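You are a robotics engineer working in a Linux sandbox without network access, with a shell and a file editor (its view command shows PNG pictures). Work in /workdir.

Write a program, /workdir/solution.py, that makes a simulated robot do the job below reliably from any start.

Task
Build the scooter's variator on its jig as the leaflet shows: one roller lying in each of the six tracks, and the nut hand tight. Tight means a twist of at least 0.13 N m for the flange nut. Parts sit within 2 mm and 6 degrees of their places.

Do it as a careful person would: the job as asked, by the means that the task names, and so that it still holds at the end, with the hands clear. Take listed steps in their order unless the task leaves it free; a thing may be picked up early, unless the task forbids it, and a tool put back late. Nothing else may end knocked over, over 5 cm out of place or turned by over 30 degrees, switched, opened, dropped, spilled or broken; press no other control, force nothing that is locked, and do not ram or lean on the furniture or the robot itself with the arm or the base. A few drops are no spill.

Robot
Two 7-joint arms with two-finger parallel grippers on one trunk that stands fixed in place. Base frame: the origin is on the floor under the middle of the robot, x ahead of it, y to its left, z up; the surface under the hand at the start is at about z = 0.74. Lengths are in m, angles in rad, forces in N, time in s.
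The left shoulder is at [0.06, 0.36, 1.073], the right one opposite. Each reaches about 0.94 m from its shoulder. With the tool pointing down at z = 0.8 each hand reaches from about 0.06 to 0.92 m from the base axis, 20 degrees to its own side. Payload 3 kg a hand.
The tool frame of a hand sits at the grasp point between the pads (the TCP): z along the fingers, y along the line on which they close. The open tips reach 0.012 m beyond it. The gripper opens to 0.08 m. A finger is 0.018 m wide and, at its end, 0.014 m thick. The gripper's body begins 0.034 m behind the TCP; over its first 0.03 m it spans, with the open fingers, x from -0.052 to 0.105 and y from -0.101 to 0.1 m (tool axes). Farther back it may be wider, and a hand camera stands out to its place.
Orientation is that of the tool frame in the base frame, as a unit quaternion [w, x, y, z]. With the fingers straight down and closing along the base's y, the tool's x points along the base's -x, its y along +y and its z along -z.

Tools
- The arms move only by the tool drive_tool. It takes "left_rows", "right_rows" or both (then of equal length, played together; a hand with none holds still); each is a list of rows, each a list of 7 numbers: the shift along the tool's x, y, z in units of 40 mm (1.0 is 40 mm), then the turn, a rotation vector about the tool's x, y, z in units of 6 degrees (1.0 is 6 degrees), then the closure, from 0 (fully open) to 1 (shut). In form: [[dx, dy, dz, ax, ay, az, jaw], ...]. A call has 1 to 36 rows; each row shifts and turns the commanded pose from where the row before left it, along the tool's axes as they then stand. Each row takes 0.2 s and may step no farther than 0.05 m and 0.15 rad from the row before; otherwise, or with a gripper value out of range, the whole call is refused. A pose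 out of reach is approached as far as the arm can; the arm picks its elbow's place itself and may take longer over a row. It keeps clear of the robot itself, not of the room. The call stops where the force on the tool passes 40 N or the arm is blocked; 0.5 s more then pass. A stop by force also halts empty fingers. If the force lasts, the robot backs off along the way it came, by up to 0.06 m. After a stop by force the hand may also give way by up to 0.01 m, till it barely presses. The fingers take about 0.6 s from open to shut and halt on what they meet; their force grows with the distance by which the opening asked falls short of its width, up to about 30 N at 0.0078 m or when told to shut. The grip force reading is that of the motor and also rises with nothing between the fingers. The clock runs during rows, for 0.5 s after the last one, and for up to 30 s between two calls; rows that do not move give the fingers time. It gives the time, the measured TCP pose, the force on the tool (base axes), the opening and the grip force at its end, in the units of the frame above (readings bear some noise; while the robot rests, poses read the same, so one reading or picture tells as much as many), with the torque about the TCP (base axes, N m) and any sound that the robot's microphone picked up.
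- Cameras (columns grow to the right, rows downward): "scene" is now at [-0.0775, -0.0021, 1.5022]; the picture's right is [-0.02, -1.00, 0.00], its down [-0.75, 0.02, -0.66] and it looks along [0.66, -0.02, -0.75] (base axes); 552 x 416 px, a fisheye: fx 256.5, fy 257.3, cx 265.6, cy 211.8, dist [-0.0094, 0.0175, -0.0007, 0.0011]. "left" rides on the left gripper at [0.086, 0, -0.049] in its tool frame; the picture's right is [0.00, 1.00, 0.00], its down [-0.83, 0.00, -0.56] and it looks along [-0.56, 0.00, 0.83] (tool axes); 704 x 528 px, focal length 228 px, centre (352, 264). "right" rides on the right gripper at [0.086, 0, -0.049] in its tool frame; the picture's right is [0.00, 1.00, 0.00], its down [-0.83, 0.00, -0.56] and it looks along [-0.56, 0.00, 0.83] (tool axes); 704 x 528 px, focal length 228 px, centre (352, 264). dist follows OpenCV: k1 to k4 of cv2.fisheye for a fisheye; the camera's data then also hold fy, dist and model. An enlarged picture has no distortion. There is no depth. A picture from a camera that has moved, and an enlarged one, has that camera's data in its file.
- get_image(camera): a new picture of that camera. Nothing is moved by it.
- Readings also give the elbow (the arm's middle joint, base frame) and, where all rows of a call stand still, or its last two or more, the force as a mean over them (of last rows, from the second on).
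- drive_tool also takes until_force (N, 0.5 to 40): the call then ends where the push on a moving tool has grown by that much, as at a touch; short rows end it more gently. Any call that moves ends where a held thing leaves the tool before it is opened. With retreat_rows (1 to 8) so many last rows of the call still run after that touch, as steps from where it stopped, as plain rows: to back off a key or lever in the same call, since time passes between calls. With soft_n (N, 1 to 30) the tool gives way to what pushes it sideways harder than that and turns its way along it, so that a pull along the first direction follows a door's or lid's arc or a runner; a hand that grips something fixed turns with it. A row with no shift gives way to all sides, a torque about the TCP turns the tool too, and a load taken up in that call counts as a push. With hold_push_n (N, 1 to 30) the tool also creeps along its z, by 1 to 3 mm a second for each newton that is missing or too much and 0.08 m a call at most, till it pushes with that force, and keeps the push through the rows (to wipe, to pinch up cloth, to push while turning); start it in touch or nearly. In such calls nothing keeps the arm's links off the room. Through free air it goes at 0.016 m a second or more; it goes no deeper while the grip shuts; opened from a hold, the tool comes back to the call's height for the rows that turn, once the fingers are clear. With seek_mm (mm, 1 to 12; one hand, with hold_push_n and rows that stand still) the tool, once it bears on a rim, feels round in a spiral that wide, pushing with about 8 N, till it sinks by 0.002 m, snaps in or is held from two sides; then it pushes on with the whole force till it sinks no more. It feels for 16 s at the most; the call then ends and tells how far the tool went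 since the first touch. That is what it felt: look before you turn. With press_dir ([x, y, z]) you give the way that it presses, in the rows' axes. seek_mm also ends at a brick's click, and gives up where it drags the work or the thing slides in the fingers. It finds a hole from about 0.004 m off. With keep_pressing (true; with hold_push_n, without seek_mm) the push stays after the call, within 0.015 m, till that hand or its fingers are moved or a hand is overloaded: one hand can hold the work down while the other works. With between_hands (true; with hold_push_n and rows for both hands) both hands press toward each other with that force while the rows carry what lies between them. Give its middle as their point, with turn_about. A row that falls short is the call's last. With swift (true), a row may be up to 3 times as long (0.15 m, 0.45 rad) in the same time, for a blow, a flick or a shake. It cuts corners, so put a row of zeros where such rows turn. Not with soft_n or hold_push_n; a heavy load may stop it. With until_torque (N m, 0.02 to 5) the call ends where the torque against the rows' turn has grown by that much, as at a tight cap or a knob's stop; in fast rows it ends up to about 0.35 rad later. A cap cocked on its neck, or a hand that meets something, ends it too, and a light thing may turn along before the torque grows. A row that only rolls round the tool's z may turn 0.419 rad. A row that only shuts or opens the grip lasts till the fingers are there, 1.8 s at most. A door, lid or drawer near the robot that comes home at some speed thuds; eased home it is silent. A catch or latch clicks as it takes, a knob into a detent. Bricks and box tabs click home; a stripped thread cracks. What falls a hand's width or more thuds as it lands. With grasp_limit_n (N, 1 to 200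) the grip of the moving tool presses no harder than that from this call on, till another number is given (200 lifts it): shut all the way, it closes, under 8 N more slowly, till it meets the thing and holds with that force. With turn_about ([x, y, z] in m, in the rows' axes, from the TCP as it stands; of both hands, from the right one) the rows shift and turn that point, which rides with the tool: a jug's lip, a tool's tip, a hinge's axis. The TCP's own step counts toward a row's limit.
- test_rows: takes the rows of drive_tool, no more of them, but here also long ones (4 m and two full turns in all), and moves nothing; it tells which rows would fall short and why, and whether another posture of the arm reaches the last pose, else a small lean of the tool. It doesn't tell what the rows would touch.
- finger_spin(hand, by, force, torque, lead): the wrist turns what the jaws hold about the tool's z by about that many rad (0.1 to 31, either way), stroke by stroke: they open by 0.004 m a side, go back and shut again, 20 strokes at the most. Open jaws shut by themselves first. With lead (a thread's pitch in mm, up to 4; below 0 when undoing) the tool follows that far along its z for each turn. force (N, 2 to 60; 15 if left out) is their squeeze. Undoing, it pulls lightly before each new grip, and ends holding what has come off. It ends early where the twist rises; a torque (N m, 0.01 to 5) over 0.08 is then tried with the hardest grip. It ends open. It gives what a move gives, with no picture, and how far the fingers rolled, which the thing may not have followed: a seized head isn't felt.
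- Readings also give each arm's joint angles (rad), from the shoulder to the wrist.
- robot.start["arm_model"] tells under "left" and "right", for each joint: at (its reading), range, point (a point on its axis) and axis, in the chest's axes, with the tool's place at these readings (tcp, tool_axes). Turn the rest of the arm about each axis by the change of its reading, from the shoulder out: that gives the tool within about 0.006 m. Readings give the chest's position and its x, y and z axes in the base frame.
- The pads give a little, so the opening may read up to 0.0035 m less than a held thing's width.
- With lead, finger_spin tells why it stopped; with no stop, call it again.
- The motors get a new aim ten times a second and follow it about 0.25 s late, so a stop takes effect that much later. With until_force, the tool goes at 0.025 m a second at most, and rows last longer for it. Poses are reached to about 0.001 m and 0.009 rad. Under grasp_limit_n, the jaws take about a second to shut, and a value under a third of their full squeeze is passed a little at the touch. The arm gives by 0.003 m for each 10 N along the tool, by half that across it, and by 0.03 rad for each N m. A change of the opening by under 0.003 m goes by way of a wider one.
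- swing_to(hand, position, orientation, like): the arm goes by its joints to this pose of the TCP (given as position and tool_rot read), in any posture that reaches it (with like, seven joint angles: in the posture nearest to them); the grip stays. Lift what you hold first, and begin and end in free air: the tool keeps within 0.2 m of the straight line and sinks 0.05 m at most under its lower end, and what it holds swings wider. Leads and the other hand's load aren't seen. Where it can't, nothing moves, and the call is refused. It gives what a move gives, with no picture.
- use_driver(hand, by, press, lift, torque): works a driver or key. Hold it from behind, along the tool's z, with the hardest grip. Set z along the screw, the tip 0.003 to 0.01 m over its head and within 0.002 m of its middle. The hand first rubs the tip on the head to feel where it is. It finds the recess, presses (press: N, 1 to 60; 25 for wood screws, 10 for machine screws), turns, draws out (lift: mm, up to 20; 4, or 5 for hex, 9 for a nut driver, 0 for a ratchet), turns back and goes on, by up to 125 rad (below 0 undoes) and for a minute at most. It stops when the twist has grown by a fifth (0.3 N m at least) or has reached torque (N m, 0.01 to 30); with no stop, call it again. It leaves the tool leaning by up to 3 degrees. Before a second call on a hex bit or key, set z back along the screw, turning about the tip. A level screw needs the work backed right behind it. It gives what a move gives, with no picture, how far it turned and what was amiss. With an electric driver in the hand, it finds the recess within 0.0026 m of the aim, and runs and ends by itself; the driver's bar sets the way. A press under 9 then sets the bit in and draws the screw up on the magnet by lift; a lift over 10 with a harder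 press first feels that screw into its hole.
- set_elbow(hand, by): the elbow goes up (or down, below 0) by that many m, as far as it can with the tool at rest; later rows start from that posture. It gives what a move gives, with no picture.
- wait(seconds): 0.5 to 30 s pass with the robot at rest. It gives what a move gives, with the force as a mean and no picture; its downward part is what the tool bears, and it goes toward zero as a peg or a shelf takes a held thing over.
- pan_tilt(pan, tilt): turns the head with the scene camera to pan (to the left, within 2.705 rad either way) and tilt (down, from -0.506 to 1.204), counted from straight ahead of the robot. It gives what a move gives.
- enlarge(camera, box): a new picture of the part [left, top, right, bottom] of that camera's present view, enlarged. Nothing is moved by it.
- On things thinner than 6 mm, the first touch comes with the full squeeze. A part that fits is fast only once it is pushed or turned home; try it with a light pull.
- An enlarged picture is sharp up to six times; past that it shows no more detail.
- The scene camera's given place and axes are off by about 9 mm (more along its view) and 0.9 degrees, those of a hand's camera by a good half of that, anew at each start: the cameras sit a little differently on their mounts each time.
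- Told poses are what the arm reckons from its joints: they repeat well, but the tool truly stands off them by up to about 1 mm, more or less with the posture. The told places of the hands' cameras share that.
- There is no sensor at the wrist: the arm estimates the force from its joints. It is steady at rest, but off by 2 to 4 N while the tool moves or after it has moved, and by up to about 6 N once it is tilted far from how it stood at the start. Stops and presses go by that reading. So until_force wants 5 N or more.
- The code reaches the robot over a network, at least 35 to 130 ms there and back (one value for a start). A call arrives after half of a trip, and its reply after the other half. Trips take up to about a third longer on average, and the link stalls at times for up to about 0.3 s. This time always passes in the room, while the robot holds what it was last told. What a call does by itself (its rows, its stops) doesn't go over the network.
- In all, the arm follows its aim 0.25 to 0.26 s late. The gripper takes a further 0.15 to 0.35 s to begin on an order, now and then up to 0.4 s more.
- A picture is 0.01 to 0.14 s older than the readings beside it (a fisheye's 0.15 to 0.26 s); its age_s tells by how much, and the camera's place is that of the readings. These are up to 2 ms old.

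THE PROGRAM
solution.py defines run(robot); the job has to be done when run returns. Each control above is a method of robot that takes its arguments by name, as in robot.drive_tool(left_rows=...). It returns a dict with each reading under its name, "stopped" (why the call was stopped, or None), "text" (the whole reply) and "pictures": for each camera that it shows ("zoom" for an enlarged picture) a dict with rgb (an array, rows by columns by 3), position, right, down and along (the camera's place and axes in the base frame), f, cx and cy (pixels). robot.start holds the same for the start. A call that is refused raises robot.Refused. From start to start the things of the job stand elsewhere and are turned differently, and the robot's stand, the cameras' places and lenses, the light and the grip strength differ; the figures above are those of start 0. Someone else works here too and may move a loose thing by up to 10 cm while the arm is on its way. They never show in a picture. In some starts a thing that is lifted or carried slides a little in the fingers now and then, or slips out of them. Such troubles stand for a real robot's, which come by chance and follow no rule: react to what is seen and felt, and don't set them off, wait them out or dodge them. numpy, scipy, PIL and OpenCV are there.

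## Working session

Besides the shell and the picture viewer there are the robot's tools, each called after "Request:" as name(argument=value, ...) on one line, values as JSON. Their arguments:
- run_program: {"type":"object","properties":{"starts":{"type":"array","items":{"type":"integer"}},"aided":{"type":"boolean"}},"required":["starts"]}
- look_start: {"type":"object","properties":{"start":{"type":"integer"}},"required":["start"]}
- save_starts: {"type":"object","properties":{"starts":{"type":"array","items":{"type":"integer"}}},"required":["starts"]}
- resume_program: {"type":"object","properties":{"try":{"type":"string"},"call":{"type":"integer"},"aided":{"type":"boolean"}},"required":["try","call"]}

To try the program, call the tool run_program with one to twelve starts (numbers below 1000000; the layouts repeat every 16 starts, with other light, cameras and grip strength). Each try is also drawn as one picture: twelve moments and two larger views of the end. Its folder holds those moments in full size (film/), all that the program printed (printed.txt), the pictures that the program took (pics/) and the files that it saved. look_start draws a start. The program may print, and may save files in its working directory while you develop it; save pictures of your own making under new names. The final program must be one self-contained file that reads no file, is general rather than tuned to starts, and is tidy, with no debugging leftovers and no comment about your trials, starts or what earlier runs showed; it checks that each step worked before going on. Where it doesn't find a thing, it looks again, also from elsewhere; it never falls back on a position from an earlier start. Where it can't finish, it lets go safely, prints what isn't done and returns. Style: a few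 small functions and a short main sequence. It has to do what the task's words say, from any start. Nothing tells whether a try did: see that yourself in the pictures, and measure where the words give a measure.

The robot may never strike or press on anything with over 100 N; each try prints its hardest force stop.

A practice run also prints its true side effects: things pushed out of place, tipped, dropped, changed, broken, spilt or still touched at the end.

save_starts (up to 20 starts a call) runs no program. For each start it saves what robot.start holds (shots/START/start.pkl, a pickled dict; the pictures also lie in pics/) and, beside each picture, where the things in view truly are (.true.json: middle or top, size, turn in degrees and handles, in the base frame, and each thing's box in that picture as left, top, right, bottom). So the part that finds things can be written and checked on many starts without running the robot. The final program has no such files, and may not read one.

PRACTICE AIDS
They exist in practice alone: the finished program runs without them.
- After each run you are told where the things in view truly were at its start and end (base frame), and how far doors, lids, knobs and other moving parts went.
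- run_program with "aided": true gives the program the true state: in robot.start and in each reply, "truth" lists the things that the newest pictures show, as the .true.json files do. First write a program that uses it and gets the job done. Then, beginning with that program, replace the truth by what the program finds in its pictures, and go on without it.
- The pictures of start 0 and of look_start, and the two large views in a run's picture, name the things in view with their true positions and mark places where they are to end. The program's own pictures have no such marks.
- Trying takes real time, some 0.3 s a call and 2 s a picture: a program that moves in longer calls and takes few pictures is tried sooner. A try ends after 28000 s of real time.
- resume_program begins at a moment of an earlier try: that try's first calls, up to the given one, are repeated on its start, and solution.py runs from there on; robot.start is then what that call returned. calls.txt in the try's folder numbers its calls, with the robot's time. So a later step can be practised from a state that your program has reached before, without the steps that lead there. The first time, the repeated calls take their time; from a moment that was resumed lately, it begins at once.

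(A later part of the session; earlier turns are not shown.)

```bash
cd /workdir && awk '/CHECK ramp plate True/{f=1} f' runs/036_start114/log.txt | grep -E "PICK|CHOOSE|inspect [gN]|PRINT|held|CHECK|LOWERED|feel<(pick|set_down)|TURNED" | sed 's/STOP.*/STOP/' | cut -c1-200 | head -64
```

```text
1112.2 c629  CHECK ramp plate True missing 0 [([0.6, -0.3, 83.1], 1.0)] strays []
1112.2 c629  CHOOSE cpu 1.41 ('right', np.float64(1.2), array([ 695.87, -289.26,  759.54]), False)
1125.3 c632  inspect guide bush 0.81 [ 695.73 -288.51  752.56] ax[-0.  0.  1.] yaw -0.4 moved [-0.15  0.76  0.52]
1125.3 c632  PICK guide bush right cost 1.25 w 15.50 lean 0 tip -0 -> lean 0 tip -0 goal [751.19 -90.77 814.37] ax[-0.  0.  1.] yaw 34.8 held [ 0.  0. 12.] gz 81.9
1129.7 c634      r feel<pick<pick 7 [ 696.6 -288.   772.6] err [0.88 0.48 0.54] 0.2 gap 21.7 F [ 0.5 -0.2 -1.3] Mz -0.11 st 0.00 q 10 -12 34 59 m52  
1136.8 c638    held True [ 0.97  0.01 11.18] change [ 0.55  0.01 -0.96] [-0.   -0.02  0.07]
1139.2 c640  LOWERED [0. 0. 0.]
1151.0 c643      r press<lower<plug_bush 2 [752.5 -90.  831.5] err [ 0.13 -0.29 -5.71] 0.2 gap 14.5 F [-1.4 -0.3  0.5] Mz -0.16 st 0.00 q 26 -26 56 -1 m-13 STOP
1151.0 c643  LOWERED [0. 0. 0.]
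1155.7 c647  CHECK guide bush True missing 2 [([-13.5, -30.3, 82.4], 1.0)] strays []
1155.7 c647  CHOOSE cpu 0.69 ('right', np.float64(2.1), array([ 739.93, -185.54,  747.6 ]), False)
1161.9 c649  inspect guide bush 0.72 [ 739.95 -185.27  740.58] ax[ 0. -0.  1.] yaw -0.6 moved [0.03 0.26 0.48]
1161.9 c649  PICK guide bush right cost 2.11 w 15.50 lean 0 tip -0 -> lean 0 tip 0 goal [744.56 -33.76 814.22] ax[-0.  0.  1.] yaw 82.2 held [ 4.5  0.  12. ] gz 81.7
1166.1 c651      r feel<pick<pick 7 [ 740.5 -180.3  759.8] err [ 0.47  0.5  -0.28] 0.3 gap 22.6 F [-0.2 -0.4  0.7] Mz -0.08 st 0.00 q 31 -37 47 -55 m-75  
1171.8 c655    held True [ 5.06  0.08 11.99] change [0.16 0.08 0.18] [-0.28  0.11  0.01]
1174.2 c657  LOWERED [0. 0. 0.]
1176.5 c659  LOWERED [0. 0. 0.]
1182.8 c663  CHECK guide bush True missing 1 [([-14.1, -29.7, 82.3], 1.0), ([-20.2, 25.9, 83.0], 1.0)] strays []
1182.8 c663  CHOOSE cpu 0.28 ('right', np.float64(3.1), array([ 544.24, -395.15,  747.61]), False)
1188.6 c665  inspect guide bush 0.74 [ 543.56 -395.05  740.8 ] ax[0. 0. 1.] yaw -0.2 moved [-0.68  0.11  0.68]
1188.6 c665  PICK guide bush right cost 3.10 w 15.50 lean 10 tip 10 -> lean 10 tip 10 goal [797.52 -56.5  814.21] ax[-0.  0.  1.] yaw -174.2 held [-0.91  0.   12.63] gz 81.7
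1193.0 c667      r feel<pick<pick 8 [ 544.3 -395.9  768.5] err [-0.52 -1.2   7.61] 0.3 gap 22.6 F [ 0.1 -0.3 -0.7] Mz -0.13 st 0.00 q 19 -24 33 -1 m-13 STOP
1193.0 c667  PRINT Setback: something is in the way of the fingers at the guide bush.
1204.3 c675  CHECK guide bush False missing 1 [([-14.1, -29.7, 82.3], 1.0), ([-20.2, 25.9, 83.0], 1.0)] strays []
1204.3 c675  CHOOSE cpu 2.97 ('right', np.float64(34.8), array([ 577.88, -438.58,  747.83]), True)
1214.3 c677  inspect guide bush 0.63 [ 572.92 -432.98  748.06] ax[ 0.64 -0.77 -0.  ] yaw 130.1 moved [-0.14 -0.14  0.2 ]
1214.3 c677  PICK guide bush right cost 8.53 w 16.50 lean 15 tip 15 -> lean 15 tip 15 goal [628.65   6.61 748.25] ax[-0.5  -0.87  0.  ] yaw -120.0 held [-4.5 -0.   9. ] gz 8.2
1218.8 c679      r feel<pick<pick 8 [ 575.9 -437.6  757.9] err [0.17 1.12 0.01] 0.3 gap 24.1 F [ 0.   0.8 -1.6] Mz 0.12 st 0.00 q 16 -18 43 5 m-5  
1226.1 c683    held True [-4.94  1.    7.58] change [-0.46  1.   -1.65] [ 3.06 -1.91 -2.57]
1228.3 c684      r feel<set_down<fetch 7 [623.7   2.3 756.6] err [0.78 0.13 0.71] 0.3 gap 17.7 F [-1.5 -0.2 -1. ] Mz -0.20 st 0.32 q 19 4 27 95 m78  
1231.0 c686  CHOOSE cpu 5.53 ('right', np.float64(27.3), array([624.9 ,   0.11, 747.75]), True)
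1242.4 c688  inspect guide bush 0.79 [628.89   5.82 748.11] ax[-0.51 -0.86  0.  ] yaw -120.4 moved [ 0.2  -0.76  0.36]
1242.4 c688  PICK guide bush right cost 0.80 w 15.50 lean 0 tip 0 -> lean 0 tip -0 goal [631.37 -26.14 748.25] ax[-0.87 -0.5   0.  ] yaw -33.4 held [-2.5  0.   7.5] gz 8.2
1246.9 c690      r feel<pick<pick 8 [623.8  -2.2 756. ] err [-0.04  0.6   0.38] 0.3 gap 22.9 F [-1.1  0.2 -0.1] Mz -0.06 st 0.00 q 30 -37 42 -6 m-28  
1252.6 c694    held True [-1.8  -0.02  8.16] change [ 0.19 -0.02  0.18] [0.04 0.01 0.17]
1254.8 c695      r feel<set_down<fetch 7 [623.4 -31.1 756. ] err [ 0.09 -0.32  0.59] 0.3 gap 13.6 F [-1.  -0.3 -1.1] Mz -0.03 st 0.00 q 25 -32 38 20 m0  
1257.4 c697  CHOOSE cpu 6.51 ('right', np.float64(27.4), array([624.87, -29.89, 747.75]), True)
1265.6 c699  inspect guide bush 0.82 [631.58 -26.56 747.94] ax[-0.87 -0.5   0.  ] yaw -150.0 moved [ 0.22 -0.43  0.2 ]
1265.6 c699  PICK guide bush right cost 2.08 w 15.50 lean 0 tip 0 -> lean 0 tip -0 goal [628.61 -38.39 748.25] ax[-0.5  -0.87  0.  ] yaw -3.4 held [-6.5  0.   7.5] gz 8.2
1270.3 c701      r feel<pick<pick 8 [619.4 -33.1 755.6] err [-0.07  0.47  0.15] 0.3 gap 22.6 F [-1.5 -0.1 -0.7] Mz 0.12 st 0.00 q 26 -33 37 20 m0  
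1276.2 c705    held True [-6.56  0.03  7.38] change [-0.24  0.03 -0.26] [ 0.17 -0.28 -0.04]
1278.4 c706      r feel<set_down<fetch 7 [621.4 -51.  755.2] err [-0.24 -0.43  0.53] 0.4 gap 13.6 F [ 0.4 -0.5  1.7] Mz -0.04 st 0.00 q 29 -37 39 -8 m-30  
1281.0 c708  CHOOSE cpu 4.39 ('left', np.float64(28.1), array([624.86, -44.89, 747.75]), True)
1295.9 c711  inspect guide bush 0.67 [629.22 -38.14 748.1 ] ax[-0.5  -0.86  0.  ] yaw -120.2 moved [0.59 0.27 0.35]
1295.9 c711  PICK guide bush left cost 2.68 w 15.50 lean 15 tip 15 -> lean 15 tip 15 goal [628.61 -38.39 748.25] ax[-0.5  -0.87  0.  ] yaw -120.0 held [-0.15  0.    8.66] gz 8.2
1300.2 c713      l feel<pick<pick 7 [625.  -46.4 756.5] err [ 0.63  0.07 -0.  ] 0.1 gap 22.3 F [ 0.6 -2.7  0.3] Mz 0.08 st 0.00 q -8 -13 44 -71 m-67  
1304.9 c717    held True [-0.41 -0.09  7.45] change [-0.02 -0.09 -0.84] [ 0.2   0.55 -0.51]
1307.1 c718      l feel<set_down<fetch 7 [624.9 -46.3 755.2] err [ 0.74 -0.06  0.64] 0.1 gap 13.6 F [ 0.8 -0.6  2.1] Mz 0.15 st 0.00 q -6 -13 44 -71 m-67  
1309.8 c720  CHOOSE cpu 4.82 ('right', np.float64(28.2), array([624.86, -44.89, 747.75]), True)
1324.7 c723  inspect guide bush 0.82 [628.29 -38.84 747.94] ax[-0.5  -0.87  0.  ] yaw -119.9 moved [-0.3  -0.46  0.2 ]
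1324.7 c723  PICK guide bush right cost 2.29 w 15.50 lean 0 tip 0 -> lean 0 tip -0 goal [613.65   6.62 748.25] ax[-0.5  -0.87  0.  ] yaw -3.4 held [-6.5  0.   7.5] gz 8.2
1329.1 c725      r feel<pick<pick 7 [621.6 -51.1 755.5] err [ 0.27 -0.13  0.04] 0.3 gap 22.6 F [ 0.  -0.7 -0.1] Mz -0.07 st 0.00 q 32 -39 40 -8 m-31  
1333.9 c729    held True [-6.1   0.02  7.26] change [ 0.44  0.02 -0.17] [0.14 0.03 0.14]
1336.5 c730      r feel<set_down<fetch 7 [606.8  -4.7 754.9] err [-0.09  0.48  0.39] 0.3 gap 13.6 F [ 0.5 -1.4 -0.5] Mz -0.08 st 0.00 q 32 -40 41 -4 m-27 STOP
1339.4 c732  CHOOSE cpu 5.78 ('right', np.float64(26.3), array([609.9 ,   0.13, 747.75]), True)
1346.9 c734  inspect guide bush 0.80 [613.7    7.38 748.02] ax[-0.5  -0.87  0.  ] yaw -119.8 moved [0.07 0.75 0.28]
1346.9 c734  PICK guide bush right cost 0.93 w 15.50 lean 0 tip 0 -> lean 0 tip -0 goal [613.61 -38.38 748.25] ax[-0.5  -0.87  0.  ] yaw -3.4 held [-2.   0.   7.5] gz 8.2
1351.5 c736      r feel<pick<pick 8 [609.4  -1.  755.3] err [ 0.42 -0.15 -0.24] 0.1 gap 22.6 F [ 0.  -0.8 -1.1] Mz -0.01 st 0.00 q 31 -39 41 -4 m-27  
1356.6 c740    held True [-2.06  0.03  7.32] change [-0.23  0.03 -0.05] [ 0.03 -0.14  0.02]
1358.8 c741      r feel<set_down<fetch 7 [608.7 -46.2 755. ] err [-0.17  0.46  0.43] 0.4 gap 13.6 F [-1.5 -0.2 -0.2] Mz -0.01 st 0.00 q 31 -40 38 -6 m-30  
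1361.4 c743  CHOOSE cpu 5.17 ('right', np.float64(29.0), array([609.86, -44.87, 747.75]), True)
1368.3 c745  inspect guide bush 0.78 [613.79 -38.18 747.96] ax[-0.5  -0.86  0.  ] yaw -120.2 moved [0.15 0.21 0.22]
1368.3 c745  PICK guide bush right cost 1.10 w 15.50 lean 0 tip 0 -> lean 0 tip -0 goal [631.35 -41.14 748.25] ax[-0.87 -0.5   0.  ] yaw -33.4 held [-2.   0.   7.5] gz 8.2
1372.8 c747      r feel<pick<pick 8 [609.4 -46.  755.5] err [0.39 0.38 0.03] 0.2 gap 22.6 F [-2.7 -0.8 -0.9] Mz -0.16 st 0.00 q 30 -39 38 -6 m-30  
```

```bash
cd /workdir && wc -l src/*.py && cat src/1_base.py src/2_shapes.py
```

```text
   98 src/1_base.py
  172 src/2_shapes.py
  200 src/3_vision.py
  219 src/4_hand.py
  232 src/5_bench.py
  221 src/6_plan.py
  428 src/7_job.py
   50 src/8_main.py
 1620 total
"""Builds the scooter's variator on its jig, in the order of the leaflet.

Lengths are in mm and angles in degrees, except where the robot is spoken to.
A pose is a 4 x 4 matrix. A part's frame has its origin in the middle of the
face that is down when it is built in, and its z along its axis.
"""
import contextlib
import functools
import itertools
from typing import NamedTuple

import cv2
import numpy as np
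from scipy.optimize import least_squares
from scipy.spatial.transform import Rotation

X, Y, Z = np.eye(3)
inv, norm = np.linalg.inv, np.linalg.norm
TABLE = 740.0


class Mishap(Exception):
    """A step went wrong, and may be tried again."""


# ------------------------------------------------------------------ geometry

def turn(vector):
    """The pose that turns about a vector by its length in degrees."""
    T = np.eye(4)
    T[:3, :3] = cv2.Rodrigues(np.radians(np.asarray(vector, float)))[0]
    return T


def shift(vector):
    T = np.eye(4)
    T[:3, 3] = vector
    return T


def placed(T, point):
    """T's orientation at another point."""
    return shift(np.asarray(point) - T[:3, 3]) @ T


def raised(T, height):
    return shift(Z * height) @ T


def spun(T, period, step):
    """A pose turned about its own axis in steps, through a period."""
    return [T @ turn(Z * angle) for angle in np.arange(0, max(period, 1), step)]


def apply(T, points):
    """Points moved by a pose, or by each of a stack of poses."""
    moved = np.asarray(points) @ np.swapaxes(T[..., :3, :3], -1, -2)
    return moved + (T[:3, 3] if T.ndim == 2 else T[..., None, :3, 3])


def lattice(xs, ys, zs):
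    return np.array(list(itertools.product(xs, ys, zs)), float)


def unit(v):
    return v / np.maximum(norm(v, axis=-1, keepdims=True), 1e-12)


def dot(a, b):
    return (a * b).sum(axis=-1)


def polar(radius, angle, z=0.0):
    a = np.radians(angle)
    return np.stack(np.broadcast_arrays(radius * np.cos(a), radius * np.sin(a), z), -1)


def bearing(v):
    return np.degrees(np.arctan2(v[..., 1], v[..., 0]))


def wrap(angle, period=360.0):
    return (angle + period / 2) % period - period / 2


def angle_between(a, b):
    return np.degrees(np.arctan2(norm(np.cross(a, b), axis=-1), dot(a, b)))


def swing(a, b):
    """The shortest turn that takes direction a to direction b."""
    return turn(unit(np.cross(a, b)) * angle_between(a, b))


def turn_vector(T):
    return np.degrees(Rotation.from_matrix(T[:3, :3]).as_rotvec())


# --------------------------------------------------------------- part shapes

def circle(radius, z, centre=(0, 0, 0), corners=48):
    return polar(radius, np.linspace(0, 360, corners + 1), z) + centre


def rectangle(x0, x1, y, z):
    return np.array([(x0, -y, z), (x1, -y, z), (x1, y, z), (x0, y, z), (x0, -y, z)])


def strokes(lines, spacing):
    """Evenly spaced points on polylines, and the lines' directions there."""
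    points, directions = [np.zeros((0, 3))], [np.zeros((0, 3))]
    for line in lines:
        steps = np.diff(np.asarray(line, float), axis=0)
        ends = np.cumsum(norm(steps, axis=1))
        count = max(1, round(ends[-1] / spacing))
        at = (np.arange(count) + 0.5) * ends[-1] / count
        k = np.searchsorted(ends, at)
        points.append(np.asarray(line)[k + 1] - unit(steps[k]) * (ends[k] - at)[:, None])
        directions.append(unit(steps[k]))
    return np.vstack(points), np.vstack(directions)


class Block(NamedTuple):
    """An obstacle: an upright cylinder, tube or box on the floor of a frame."""
    top: float
    radius: float = 0.0
    bore: float = -np.inf
    half: tuple = (0.0, 0.0)
    frame: np.ndarray = np.eye(4)

    def moved(self, T):
        return self._replace(frame=T @ self.frame)

    @property
    def summit(self):
        x, y, z, foot = self.frame[2]
        return foot + max(z, 0) * self.top + np.hypot(x, y) * (self.radius + norm(self.half))

    def distance(self, points):
        q = apply(inv(self.frame), points)
        x, y = np.abs(q[..., 0]) - self.half[0], np.abs(q[..., 1]) - self.half[1]
        out = np.hypot(np.maximum(x, 0), np.maximum(y, 0)) + np.minimum(np.maximum(x, y), 0)
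        return np.maximum(np.maximum(out - self.radius, self.bore - out), np.maximum(q[..., 2] - self.top, -q[..., 2]))


def box(x0, x1, y0, y1, top):
    return Block(top, half=((x1 - x0) / 2, (y1 - y0) / 2), frame=shift(((x0 + x1) / 2, (y0 + y1) / 2, 0)))


class Shape:
    """A turned body, given by its section (radius, height), and further edges on it.

    rings: the section's corners that show as edges (all if left out);
    posts: upright cylinders (centre, radius, foot, top);
    grain: the size of the features that a search needs;
    period: its symmetry about the axis (0 if round); reversible: alike from both ends;
    topples: it may also be found on its side or its head;
    blocks: the room it takes, beginning with the piece that is gripped.
    """

    def __init__(self, name, tint, section, rings=None, lines=(), posts=(), grain=0.6, period=0,
                 reversible=False, topples=False, blocks=None):
        self.name, self.tint, self.grain, self.period = name, np.array(tint), grain, period
        self.radius, self.height = np.max(section, axis=0)
        self.section, self.middle = np.array(section), Z * self.height / 2
        self.corners = np.vstack([circle(self.radius, z, corners=8) for z in (0, self.height)])
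        self.blocks = blocks or [Block(self.height, self.radius)]
        rings = section if rings is None else rings
        lines = [circle(r, z) for r, z in rings if r > 0] + list(lines)
        self.points, self.directions = strokes(lines, 2.5 * grain)
        self.posts = list(posts) + [(np.zeros(3), r, z0, z1) for (r, z0), (r1, z1) in zip(rings, rings[1:])
                                    if r == r1 and z1 > z0 + 3]
        solid = np.zeros((round(self.height * 10) + 3, round(self.radius * 10) + 3), np.uint8)
        cv2.fillPoly(solid, [np.round(np.array(section) * 10).astype(np.int32) + (0, 1)], 1)
        self.solid = cv2.erode(solid, np.ones((3, 3))) > 0
        flip = shift(Z * self.height) @ turn(X * 180)
        lying = shift(Z * self.radius) @ turn(Y * 90) @ shift(-self.middle)
        self.likenesses = np.array([T for end in [np.eye(4), flip][:1 + reversible]
                                    for T in spun(end, 360, period or 15)])
        step = 15 if period < 120 else 600 / self.radius / (period / 60)
        self.rests = [spun(np.eye(4), period, step)]
        if topples:
            self.rests.append([turn(Z * a) @ T for a in range(0, 180 if reversible else 360, 15)
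                               for T in spun(lying, period, 20)])
        if topples and not reversible:
            self.rests.append(spun(flip, period, step))

    def resting(self, spot, tilt, yaw):
        """The pose, tilted from upright, in which it stands just over a spot."""
        T = turn(Z * yaw) @ turn(Y * tilt) @ shift(-self.middle)
        lowest = (self.section @ (-abs(T[2, 0]), T[2, 2])).min() + T[2, 3]
        return shift(spot + Z * (0.5 - lowest)) @ T

    def contains(self, points):
        rows, columns = self.solid.shape
        r = np.minimum(np.hypot(points[..., 0], points[..., 1]) * 10 + 0.5, columns - 1)
        z = np.clip(points[..., 2] * 10 + 1.5, 0, rows - 1)
        return self.solid[z.astype(int), r.astype(int)]

    def edges(self, eye):
        """The edge points, and their directions, that show from a point in its frame."""
        points, directions = [self.points], [self.directions]
        for centre, radius, foot, top in self.posts:
            away = np.hypot(*(eye - centre)[:2])
            if away > 1.5 * radius:
                sides = bearing(eye - centre) + np.degrees(np.arccos(radius / away)) * np.array([-1, 1])
                heights = np.arange(foot + self.grain, top, 2 * self.grain)
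                points.append(centre + polar(radius, sides[:, None], heights).reshape(-1, 3))
                directions.append(np.tile(Z, (len(points[-1]), 1)))
        points, directions = np.vstack(points), np.vstack(directions)
        sight = points[:, None] + unit(eye - points)[:, None] * SIGHT_STEPS
        shows = ~self.contains(sight).any(axis=1)
        return points[shows], directions[shows]


def ring_section(inner, outer, height, bevel_in, bevel_out):
    return [(inner + bevel_in, 0), (outer - bevel_out, 0), (outer, bevel_out),
            (outer, height - bevel_out), (outer - bevel_out, height), (inner + bevel_in, height),
            (inner, height - bevel_in), (inner, bevel_in)]


def plate_outline():
    angles = np.arange(0, 361, 4)
    radii = np.interp(np.abs(wrap(angles, 120)), [0, 22, 28, 36, 44, 52, 60],
                      [42.5, 42.5, 41, 36.7, 33, 30.5, 29.6])
    return polar(radii, angles, 2)


SIGHT_STEPS = np.geomspace(0.3, 40, 14)[:, None]
PINS = polar(33, np.array([0, 120, 240]))
TRACKS = np.arange(30, 360, 60)

# Tints: how much redder than blue, how much greener than both, and the leeway in each.
GREY, BLUE, YELLOW = (-0.1, -0.02, 0.22, 0.09), (-0.87, -0.02, 0.35, 0.15), (0.69, 0.21, 0.2, 0.1)
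WOOD, RED = (0.36, 0.04, 0.15, 0.1), (0.7, -0.31, 0.45, 0.22)

SHIM = Shape("dark shim", GREY, ring_section(7, 13.5, 2, 0.35, 0.4), reversible=True)
WASHER = Shape("bright washer", GREY, ring_section(5.4, 11, 2.5, 0.4, 0.4), reversible=True)
SLEEVE = Shape("steel sleeve", GREY, ring_section(6.7, 10, 28, 0.8, 0.42), reversible=True, topples=True)
ROLLER = Shape("roller", BLUE, ring_section(2.9, 8, 13, 0, 0.75)[:-2], lines=[circle(5.7, 0), circle(5.7, 13)],
               reversible=True, topples=True)
BUSH = Shape("guide bush", GREY, [(3.7, 0), (4.45, 0), (4.9, 0.45), (4.9, 5.45), (7.75, 5.45), (7.75, 14.6),
                                  (7.35, 15), (3.7, 15), (3.15, 14.45), (3.15, 0.55)], topples=True)
NUT = Shape("flange nut", GREY, [(5.3, 0), (11.5, 0), (11.5, 1.6), (9.5, 1.6), (9.5, 14), (5.3, 14)],
            rings=[(5.25, 0), (11.5, 0.33), (11.5, 1.57), (5.27, 14)],
            lines=[circle(10.97, 14, corners=6)] + [polar(10.97, a, np.array([2, 14])) for a in range(0, 360, 60)],
            period=60, topples=True, blocks=[Block(14, 11), Block(1.6, 11.5)])
PLATE = Shape("ramp plate", YELLOW, [(6.8, 0), (29, 0), (29, 2), (12.8, 2), (12.8, 12.3), (7.6, 12.7), (6.8, 11.8)],
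              rings=[(12.8, 2.1), (12.8, 12.3), (7.6, 12.7), (6.8, 11.8)],
              lines=[plate_outline()] + [circle(5.3, 2, pin) for pin in PINS],
              grain=1, period=120, blocks=[Block(12.7, 12.8), Block(2, 42.5)])
SHEAVE = Shape("sliding sheave", GREY, [(10.3, 0), (14, 0), (45, 7.4), (45, 26), (42, 26), (42, 17.8),
                                        (13.5, 17.8), (13.5, 25.5), (10.3, 25.5)],
               rings=[(45, 7.4), (45, 26), (41.9, 26), (13.5, 25.5), (10.9, 25.5)],
               lines=[circle(2, 38.6, pin) for pin in PINS]
               + [apply(turn(Z * a), [(15, y, 17.8), (40, y, 17.8)]) for a in TRACKS for y in (-7.15, 7.15)],
               posts=[(pin, 2.9, 24, 38) for pin in PINS], grain=1, period=120,
               blocks=[Block(25.5, 13.5), Block(17.8, 45), Block(26, 45, 42)]
               + [Block(38.6, 2.9, frame=shift(pin)) for pin in PINS])
PIN = Shape("pin", GREY, [(0, 29), (2.9, 29), (2.9, 37.7), (2, 38.6), (0, 38.6)])
JIG = Shape("jig", RED, [(0, 36), (45, 36), (45, 39), (6.4, 48.5), (6.4, 88.5), (5, 90), (5, 102.5),
                         (4, 102.5), (4, 104.5), (0, 104.5)],
            rings=[(45, 39), (4, 104.5)], posts=[(np.zeros(3), 6.4, 50, 88)],
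            lines=[rectangle(-70.6, -57.3, 50.1, 14.2), circle(4, 104.5), circle(4, 104.5)]
            + [circle(4.5, 16.2, (x, y, 0)) for x in (-63, 63) for y in (-78.1, 78.1)], grain=1.2, period=360,
            blocks=[box(-75, 75, -90, 90, 14.2), Block(47, 47), Block(89, 6.4), Block(104.5, 5)])
BOARD = Shape("board", WOOD, [(0, 0), (100, 0), (100, 12), (0, 12)], rings=[], lines=[rectangle(-100, 100, 140, 12)],
              grain=2.5, period=180, blocks=[box(-100, 100, -140, 140, 12)])
```

```bash
cd /workdir && cat src/3_vision.py
```

```text
# -------------------------------------------------------------------- vision

class View:
    """A picture of a hand camera, with the poses of the camera and the tool."""

    def __init__(self, picture, tool, mount, gap, white):
        self.rgb, self.focal, self.white = picture["rgb"], picture["f"], white
        self.centre = np.array([picture["cx"], picture["cy"]]) - 0.5
        self.tool, self.camera, self.gap = tool, tool @ mount, gap
        self.eye = self.camera[:3, 3]
        self.levels, self.screens = {}, []  # screens: blocks that may hide what is looked for

    def pixels(self, points):
        q = (points - self.eye) @ self.camera[:3, :3]
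        return q[..., :2] / np.maximum(q[..., 2:], 1) * self.focal + self.centre

    def on_level(self, pixels, z):
        """The points at height z that show at some pixels."""
        rays = (pixels - self.centre) / self.focal @ self.camera[:3, :2].T + self.camera[:3, 2]
        return self.eye + rays * (z - self.eye[2]) / np.minimum(rays[..., 2:], -1e-3)

    def scale(self, point):
        """Pixels to the mm at a point."""
        return self.focal / ((point - self.eye) @ self.camera[:3, 2])

    def shows(self, points):
        """Which points are in the picture and not behind the hand."""
        uv = self.pixels(points)
        shown = ((uv > 2) & (uv < np.array(self.rgb.shape[1::-1]) - 3)).all(axis=-1)
        here, eye = apply(inv(self.tool), points), apply(inv(self.tool), self.eye)
        for x in (-9.5, 0, 9.5):
            part = (x - here[..., 0]) / (eye[0] - here[..., 0])
            y, z = np.moveaxis(here + (eye - here) * part[..., None], -1, 0)[1:]
            y = np.abs(y) - self.gap / 2 - np.clip(-7 - z, 0, 17) * 0.6
            shown &= ~((part > 0) & (part < 1) & ((z < -32) | ((z < 12.5) & (y > -0.3) & (y < 15.5))))
        return shown

    def sees(self, points):
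        """Which points are shown, and not behind a screen either."""
        sight = points[:, None] + unit(self.eye - points)[:, None] * np.arange(1.5, 60, 2)[:, None]
        return np.all([self.shows(points)] + [block.distance(sight).min(axis=1) > 0 for block in self.screens], axis=0)

    def colours(self, points):
        uv = self.pixels(points).astype(np.float32)[None]
        return cv2.remap(self.rgb, uv, None, cv2.INTER_LINEAR, borderMode=cv2.BORDER_REPLICATE)[0]

    def tinted(self, colours, tint):
        """Which colours have a tint, by the light that makes the label white."""
        red, green, blue = np.moveaxis(np.log((colours + 1.0) / self.white), -1, 0)
        return np.hypot((red - blue - tint[0]) / tint[2], (green - (red + blue) / 2 - tint[1]) / tint[3]) < 1

    def patches(self, tint, size, least, region, known=(), level=TABLE + 12):
        """Yields the pixels, fullest first, where a tint fills a least share of a square this many mm wide.

        known: bodies (sets of points) to leave out; the caller may add to them on the way."""
        colours = cv2.resize(self.rgb, None, fx=0.25, fy=0.25, interpolation=cv2.INTER_AREA)
        pixels = np.moveaxis(np.indices(colours.shape[:2])[::-1], 0, -1) * 4 + 1.5
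        inside = region(self.on_level(pixels, level)) & region(self.on_level(pixels, level - 10))
        mask = np.float32(self.tinted(colours, tint) & inside)
        width = int(size * self.scale(self.on_level(pixels.mean(axis=(0, 1)), level - 12)) / 8) * 2 + 1
        for _ in range(12):
            for points in known:
                if self.shows(points).any():
                    cv2.fillConvexPoly(mask, cv2.convexHull(np.int32(self.pixels(points) / 4)), 0)
            fill = cv2.blur(mask, (width, width), borderType=cv2.BORDER_CONSTANT)
            _, most, _, (u, v) = cv2.minMaxLoc(cv2.GaussianBlur(fill, (0, 0), width / 6))
            if most < least:
                return
            yield pixels[v, u]
            cv2.circle(mask, (u, v), width * 3 // 4, 0, -1)

    def level(self, shrink):
        """The picture's slopes at 1 / shrink of its size, their noise, and a map of its
        edges as complex numbers: strength up to 1, and twice the normal's angle."""
        if shrink not in self.levels:
            image = cv2.GaussianBlur(np.sqrt(self.rgb.astype(np.float32) + 4), (0, 0), 0.45 * shrink + 0.5)
            image = cv2.warpAffine(image, np.eye(2, 3) / shrink, (round(image.shape[1] / shrink),
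                                                                 round(image.shape[0] / shrink)),
                                   borderMode=cv2.BORDER_REPLICATE)
            gx, gy = (cv2.Scharr(image, -1, *order) / 32 for order in ((1, 0), (0, 1)))
            double = ((gx + 1j * gy) ** 2).sum(axis=2)
            size = np.sqrt(np.abs(double)).astype(np.float32) + 1e-6
            noise = 2.5 * np.median(size) + 0.02
            crest = (size / cv2.dilate(size, np.ones((3, 3)))) ** 2
            edges = double / (size ** 2 + (1.5 * noise) ** 2) * crest
            self.levels[shrink] = gx, gy, noise, edges.astype(np.complex64)
        return self.levels[shrink]

    def outline(self, shape, T):
        """The visible edge points of a posed shape, their pixels and their normals there."""
        points, directions = shape.edges(apply(inv(T), self.eye))
        world = apply(T, points)
        shown = self.sees(world) if self.screens else self.shows(world)
        uv = self.pixels(world[shown])
        along = unit(self.pixels(apply(T, points[shown] + 0.1 * directions[shown])) - uv)
        return points[shown], uv, along[:, ::-1] * (1, -1)

    def crossings(self, uv, normals, shrink, span):
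        """Offsets and strengths of the edges that cross the normals near the pixels."""
        gx, gy, noise, _ = self.level(shrink)
        steps = np.arange(-span - 1, span + 2)
        at = (uv[:, None] / shrink + normals[:, None] * steps[:, None]).astype(np.float32)
        gx, gy = (cv2.remap(g, at, None, cv2.INTER_LINEAR) for g in (gx, gy))
        nx, ny = normals.T[:, :, None, None]
        across, aside = norm(gx * nx + gy * ny, axis=2), norm(gx * ny - gy * nx, axis=2)[:, 1:-1]
        before, here, after = across[:, :-2], across[:, 1:-1], across[:, 2:]
        peak = (here > before) & (here >= after)
        offsets = steps[1:-1] + peak * (after - before) / (4 * here - 2 * before - 2 * after + 1e-9 + ~peak)
        size = np.maximum(here - 1.5 * aside, 0) ** 2
        return offsets * shrink, peak * size / (size + noise ** 2)


def grain_in(view, shape, T):
    """How far the picture may be shrunk for a search of this shape."""
    return max(1.0, round(2 * view.scale(T[:3, 3]) * shape.grain) / 2)


def search(view, shape, guesses, reach):
    """Slides each guessed pose over the picture by up to reach; gives (score, pose), best first."""
    shrink = grain_in(view, shape, guesses[0])
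    span = int(reach * view.scale(guesses[0][:3, 3]) / shrink) + 1
    edges = np.pad(view.level(shrink)[3], span + 1)
    slides = np.mgrid[-span:span + 1, -span:span + 1].reshape(2, -1)
    found = []
    for T in guesses:
        _, uv, normals = view.outline(shape, T)
        if len(uv) < 12:
            continue
        u, v = np.round(uv / shrink).astype(int).T + span + 1
        met = edges.take((v * edges.shape[1] + u)[:, None] + slides[1] * edges.shape[1] + slides[0])
        scores = ((normals @ (1, -1j)).astype(np.complex64) ** 2 @ met).real / len(uv)
        middle = apply(T, shape.middle)
        slide = view.camera[:3, :2] @ slides[:, scores.argmax()] * shrink / view.scale(middle)
        ray = unit(middle + slide - view.eye)
        found.append((scores.max(), shift(slide - ray * slide[2] / ray[2] if ray[2] < -0.4 else slide) @ T))
    return sorted(found, key=lambda item: -item[0])


def refine(view, shape, T, slack, axes=np.eye(4)):
    """Fits a shape's edges to the picture's; gives (share of edges met, pose).

    slack: how far it is likely to shift along and turn about the given axes."""
    middle = placed(axes, apply(T, shape.middle))
    start = inv(middle) @ T
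    slack = np.maximum(np.array(slack, float), 1e-4)
    x, coarse = np.zeros(6), grain_in(view, shape, T)

    def posed(change):
        return middle @ shift(change[:3]) @ turn(change[3:]) @ start

    for shrink in (coarse, max(1.0, round(coarse) / 2), max(1.0, round(coarse / 2) / 2)):
        points, uv, normals = view.outline(shape, posed(x))
        if len(uv) < 12:
            return 0.0, T
        slopes = np.stack([((view.pixels(apply(posed(x + 0.01 * e), points)) - uv) * normals).sum(1) * 100
                           for e in np.eye(6)], axis=1)
        offsets, strengths = view.crossings(uv, normals, shrink, 6)
        step = np.zeros(6)
        for width in np.geomspace(2.2, 0.7, 8) * shrink:
            votes = strengths * np.exp(-0.5 * ((offsets - (slopes @ step)[:, None]) / width) ** 2)
            total = votes.sum(axis=1) + 1e-9
            weighted = slopes.T * total / (total + 0.3) / (3 * width) ** 2
            step = np.linalg.solve(weighted @ slopes + np.diag(slack ** -2),
                                   weighted @ ((votes * offsets).sum(axis=1) / total) - x / slack ** 2)
        x = x + step
    misses = (offsets - (slopes @ step)[:, None]) / shrink
    return (strengths * np.exp(-0.5 * misses ** 2)).max(axis=1).mean(), posed(x)


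def locate(view, shape, guesses, reach, slack, keep=3):
    """The best fit (score, pose) of a shape near some guessed poses."""
    fits = [refine(view, shape, T, slack) for _, T in search(view, shape, guesses, reach)[:keep]]
    return max(fits, key=lambda fit: fit[0], default=(0.0, guesses[0]))


LENS = np.array([[0, -0.8271, -0.5621, 86], [1, 0, 0, 0], [0, -0.5621, 0.8271, -49], [0, 0, 0, 1]])


def fit_mount(views, seen, jig):
    """The camera's pose on the hand, and the jig's, under which all views of the jig agree.

    seen: the jig's pose as fitted in each view. Also gives each view's error."""
    marks = np.vstack([rectangle(-63, 63, 78, 16)[:4], circle(45, 38.7, corners=4)[:4], [Z * 105] * 2])
    local = [apply(inv(view.camera) @ T, marks) for view, T in zip(views, seen)]

    def unpack(x):
        return LENS @ shift(x[:3]) @ turn(x[3:6]), jig @ shift(x[6:9]) @ turn(Z * x[9])

    def errors(x):
        mount, T = unpack(x)
        misses = []
        for view, true in zip(views, local):
            q = apply(inv(view.tool @ mount) @ T, marks)
            misses.append((q[:, :2] / q[:, 2:] - true[:, :2] / true[:, 2:]) * true[:, 2:])
        return np.ravel(misses)

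    x = least_squares(errors, np.zeros(10), loss="soft_l1", f_scale=0.3).x
    return *unpack(x), np.sqrt((errors(x).reshape(len(views), -1) ** 2).mean(axis=1))
```

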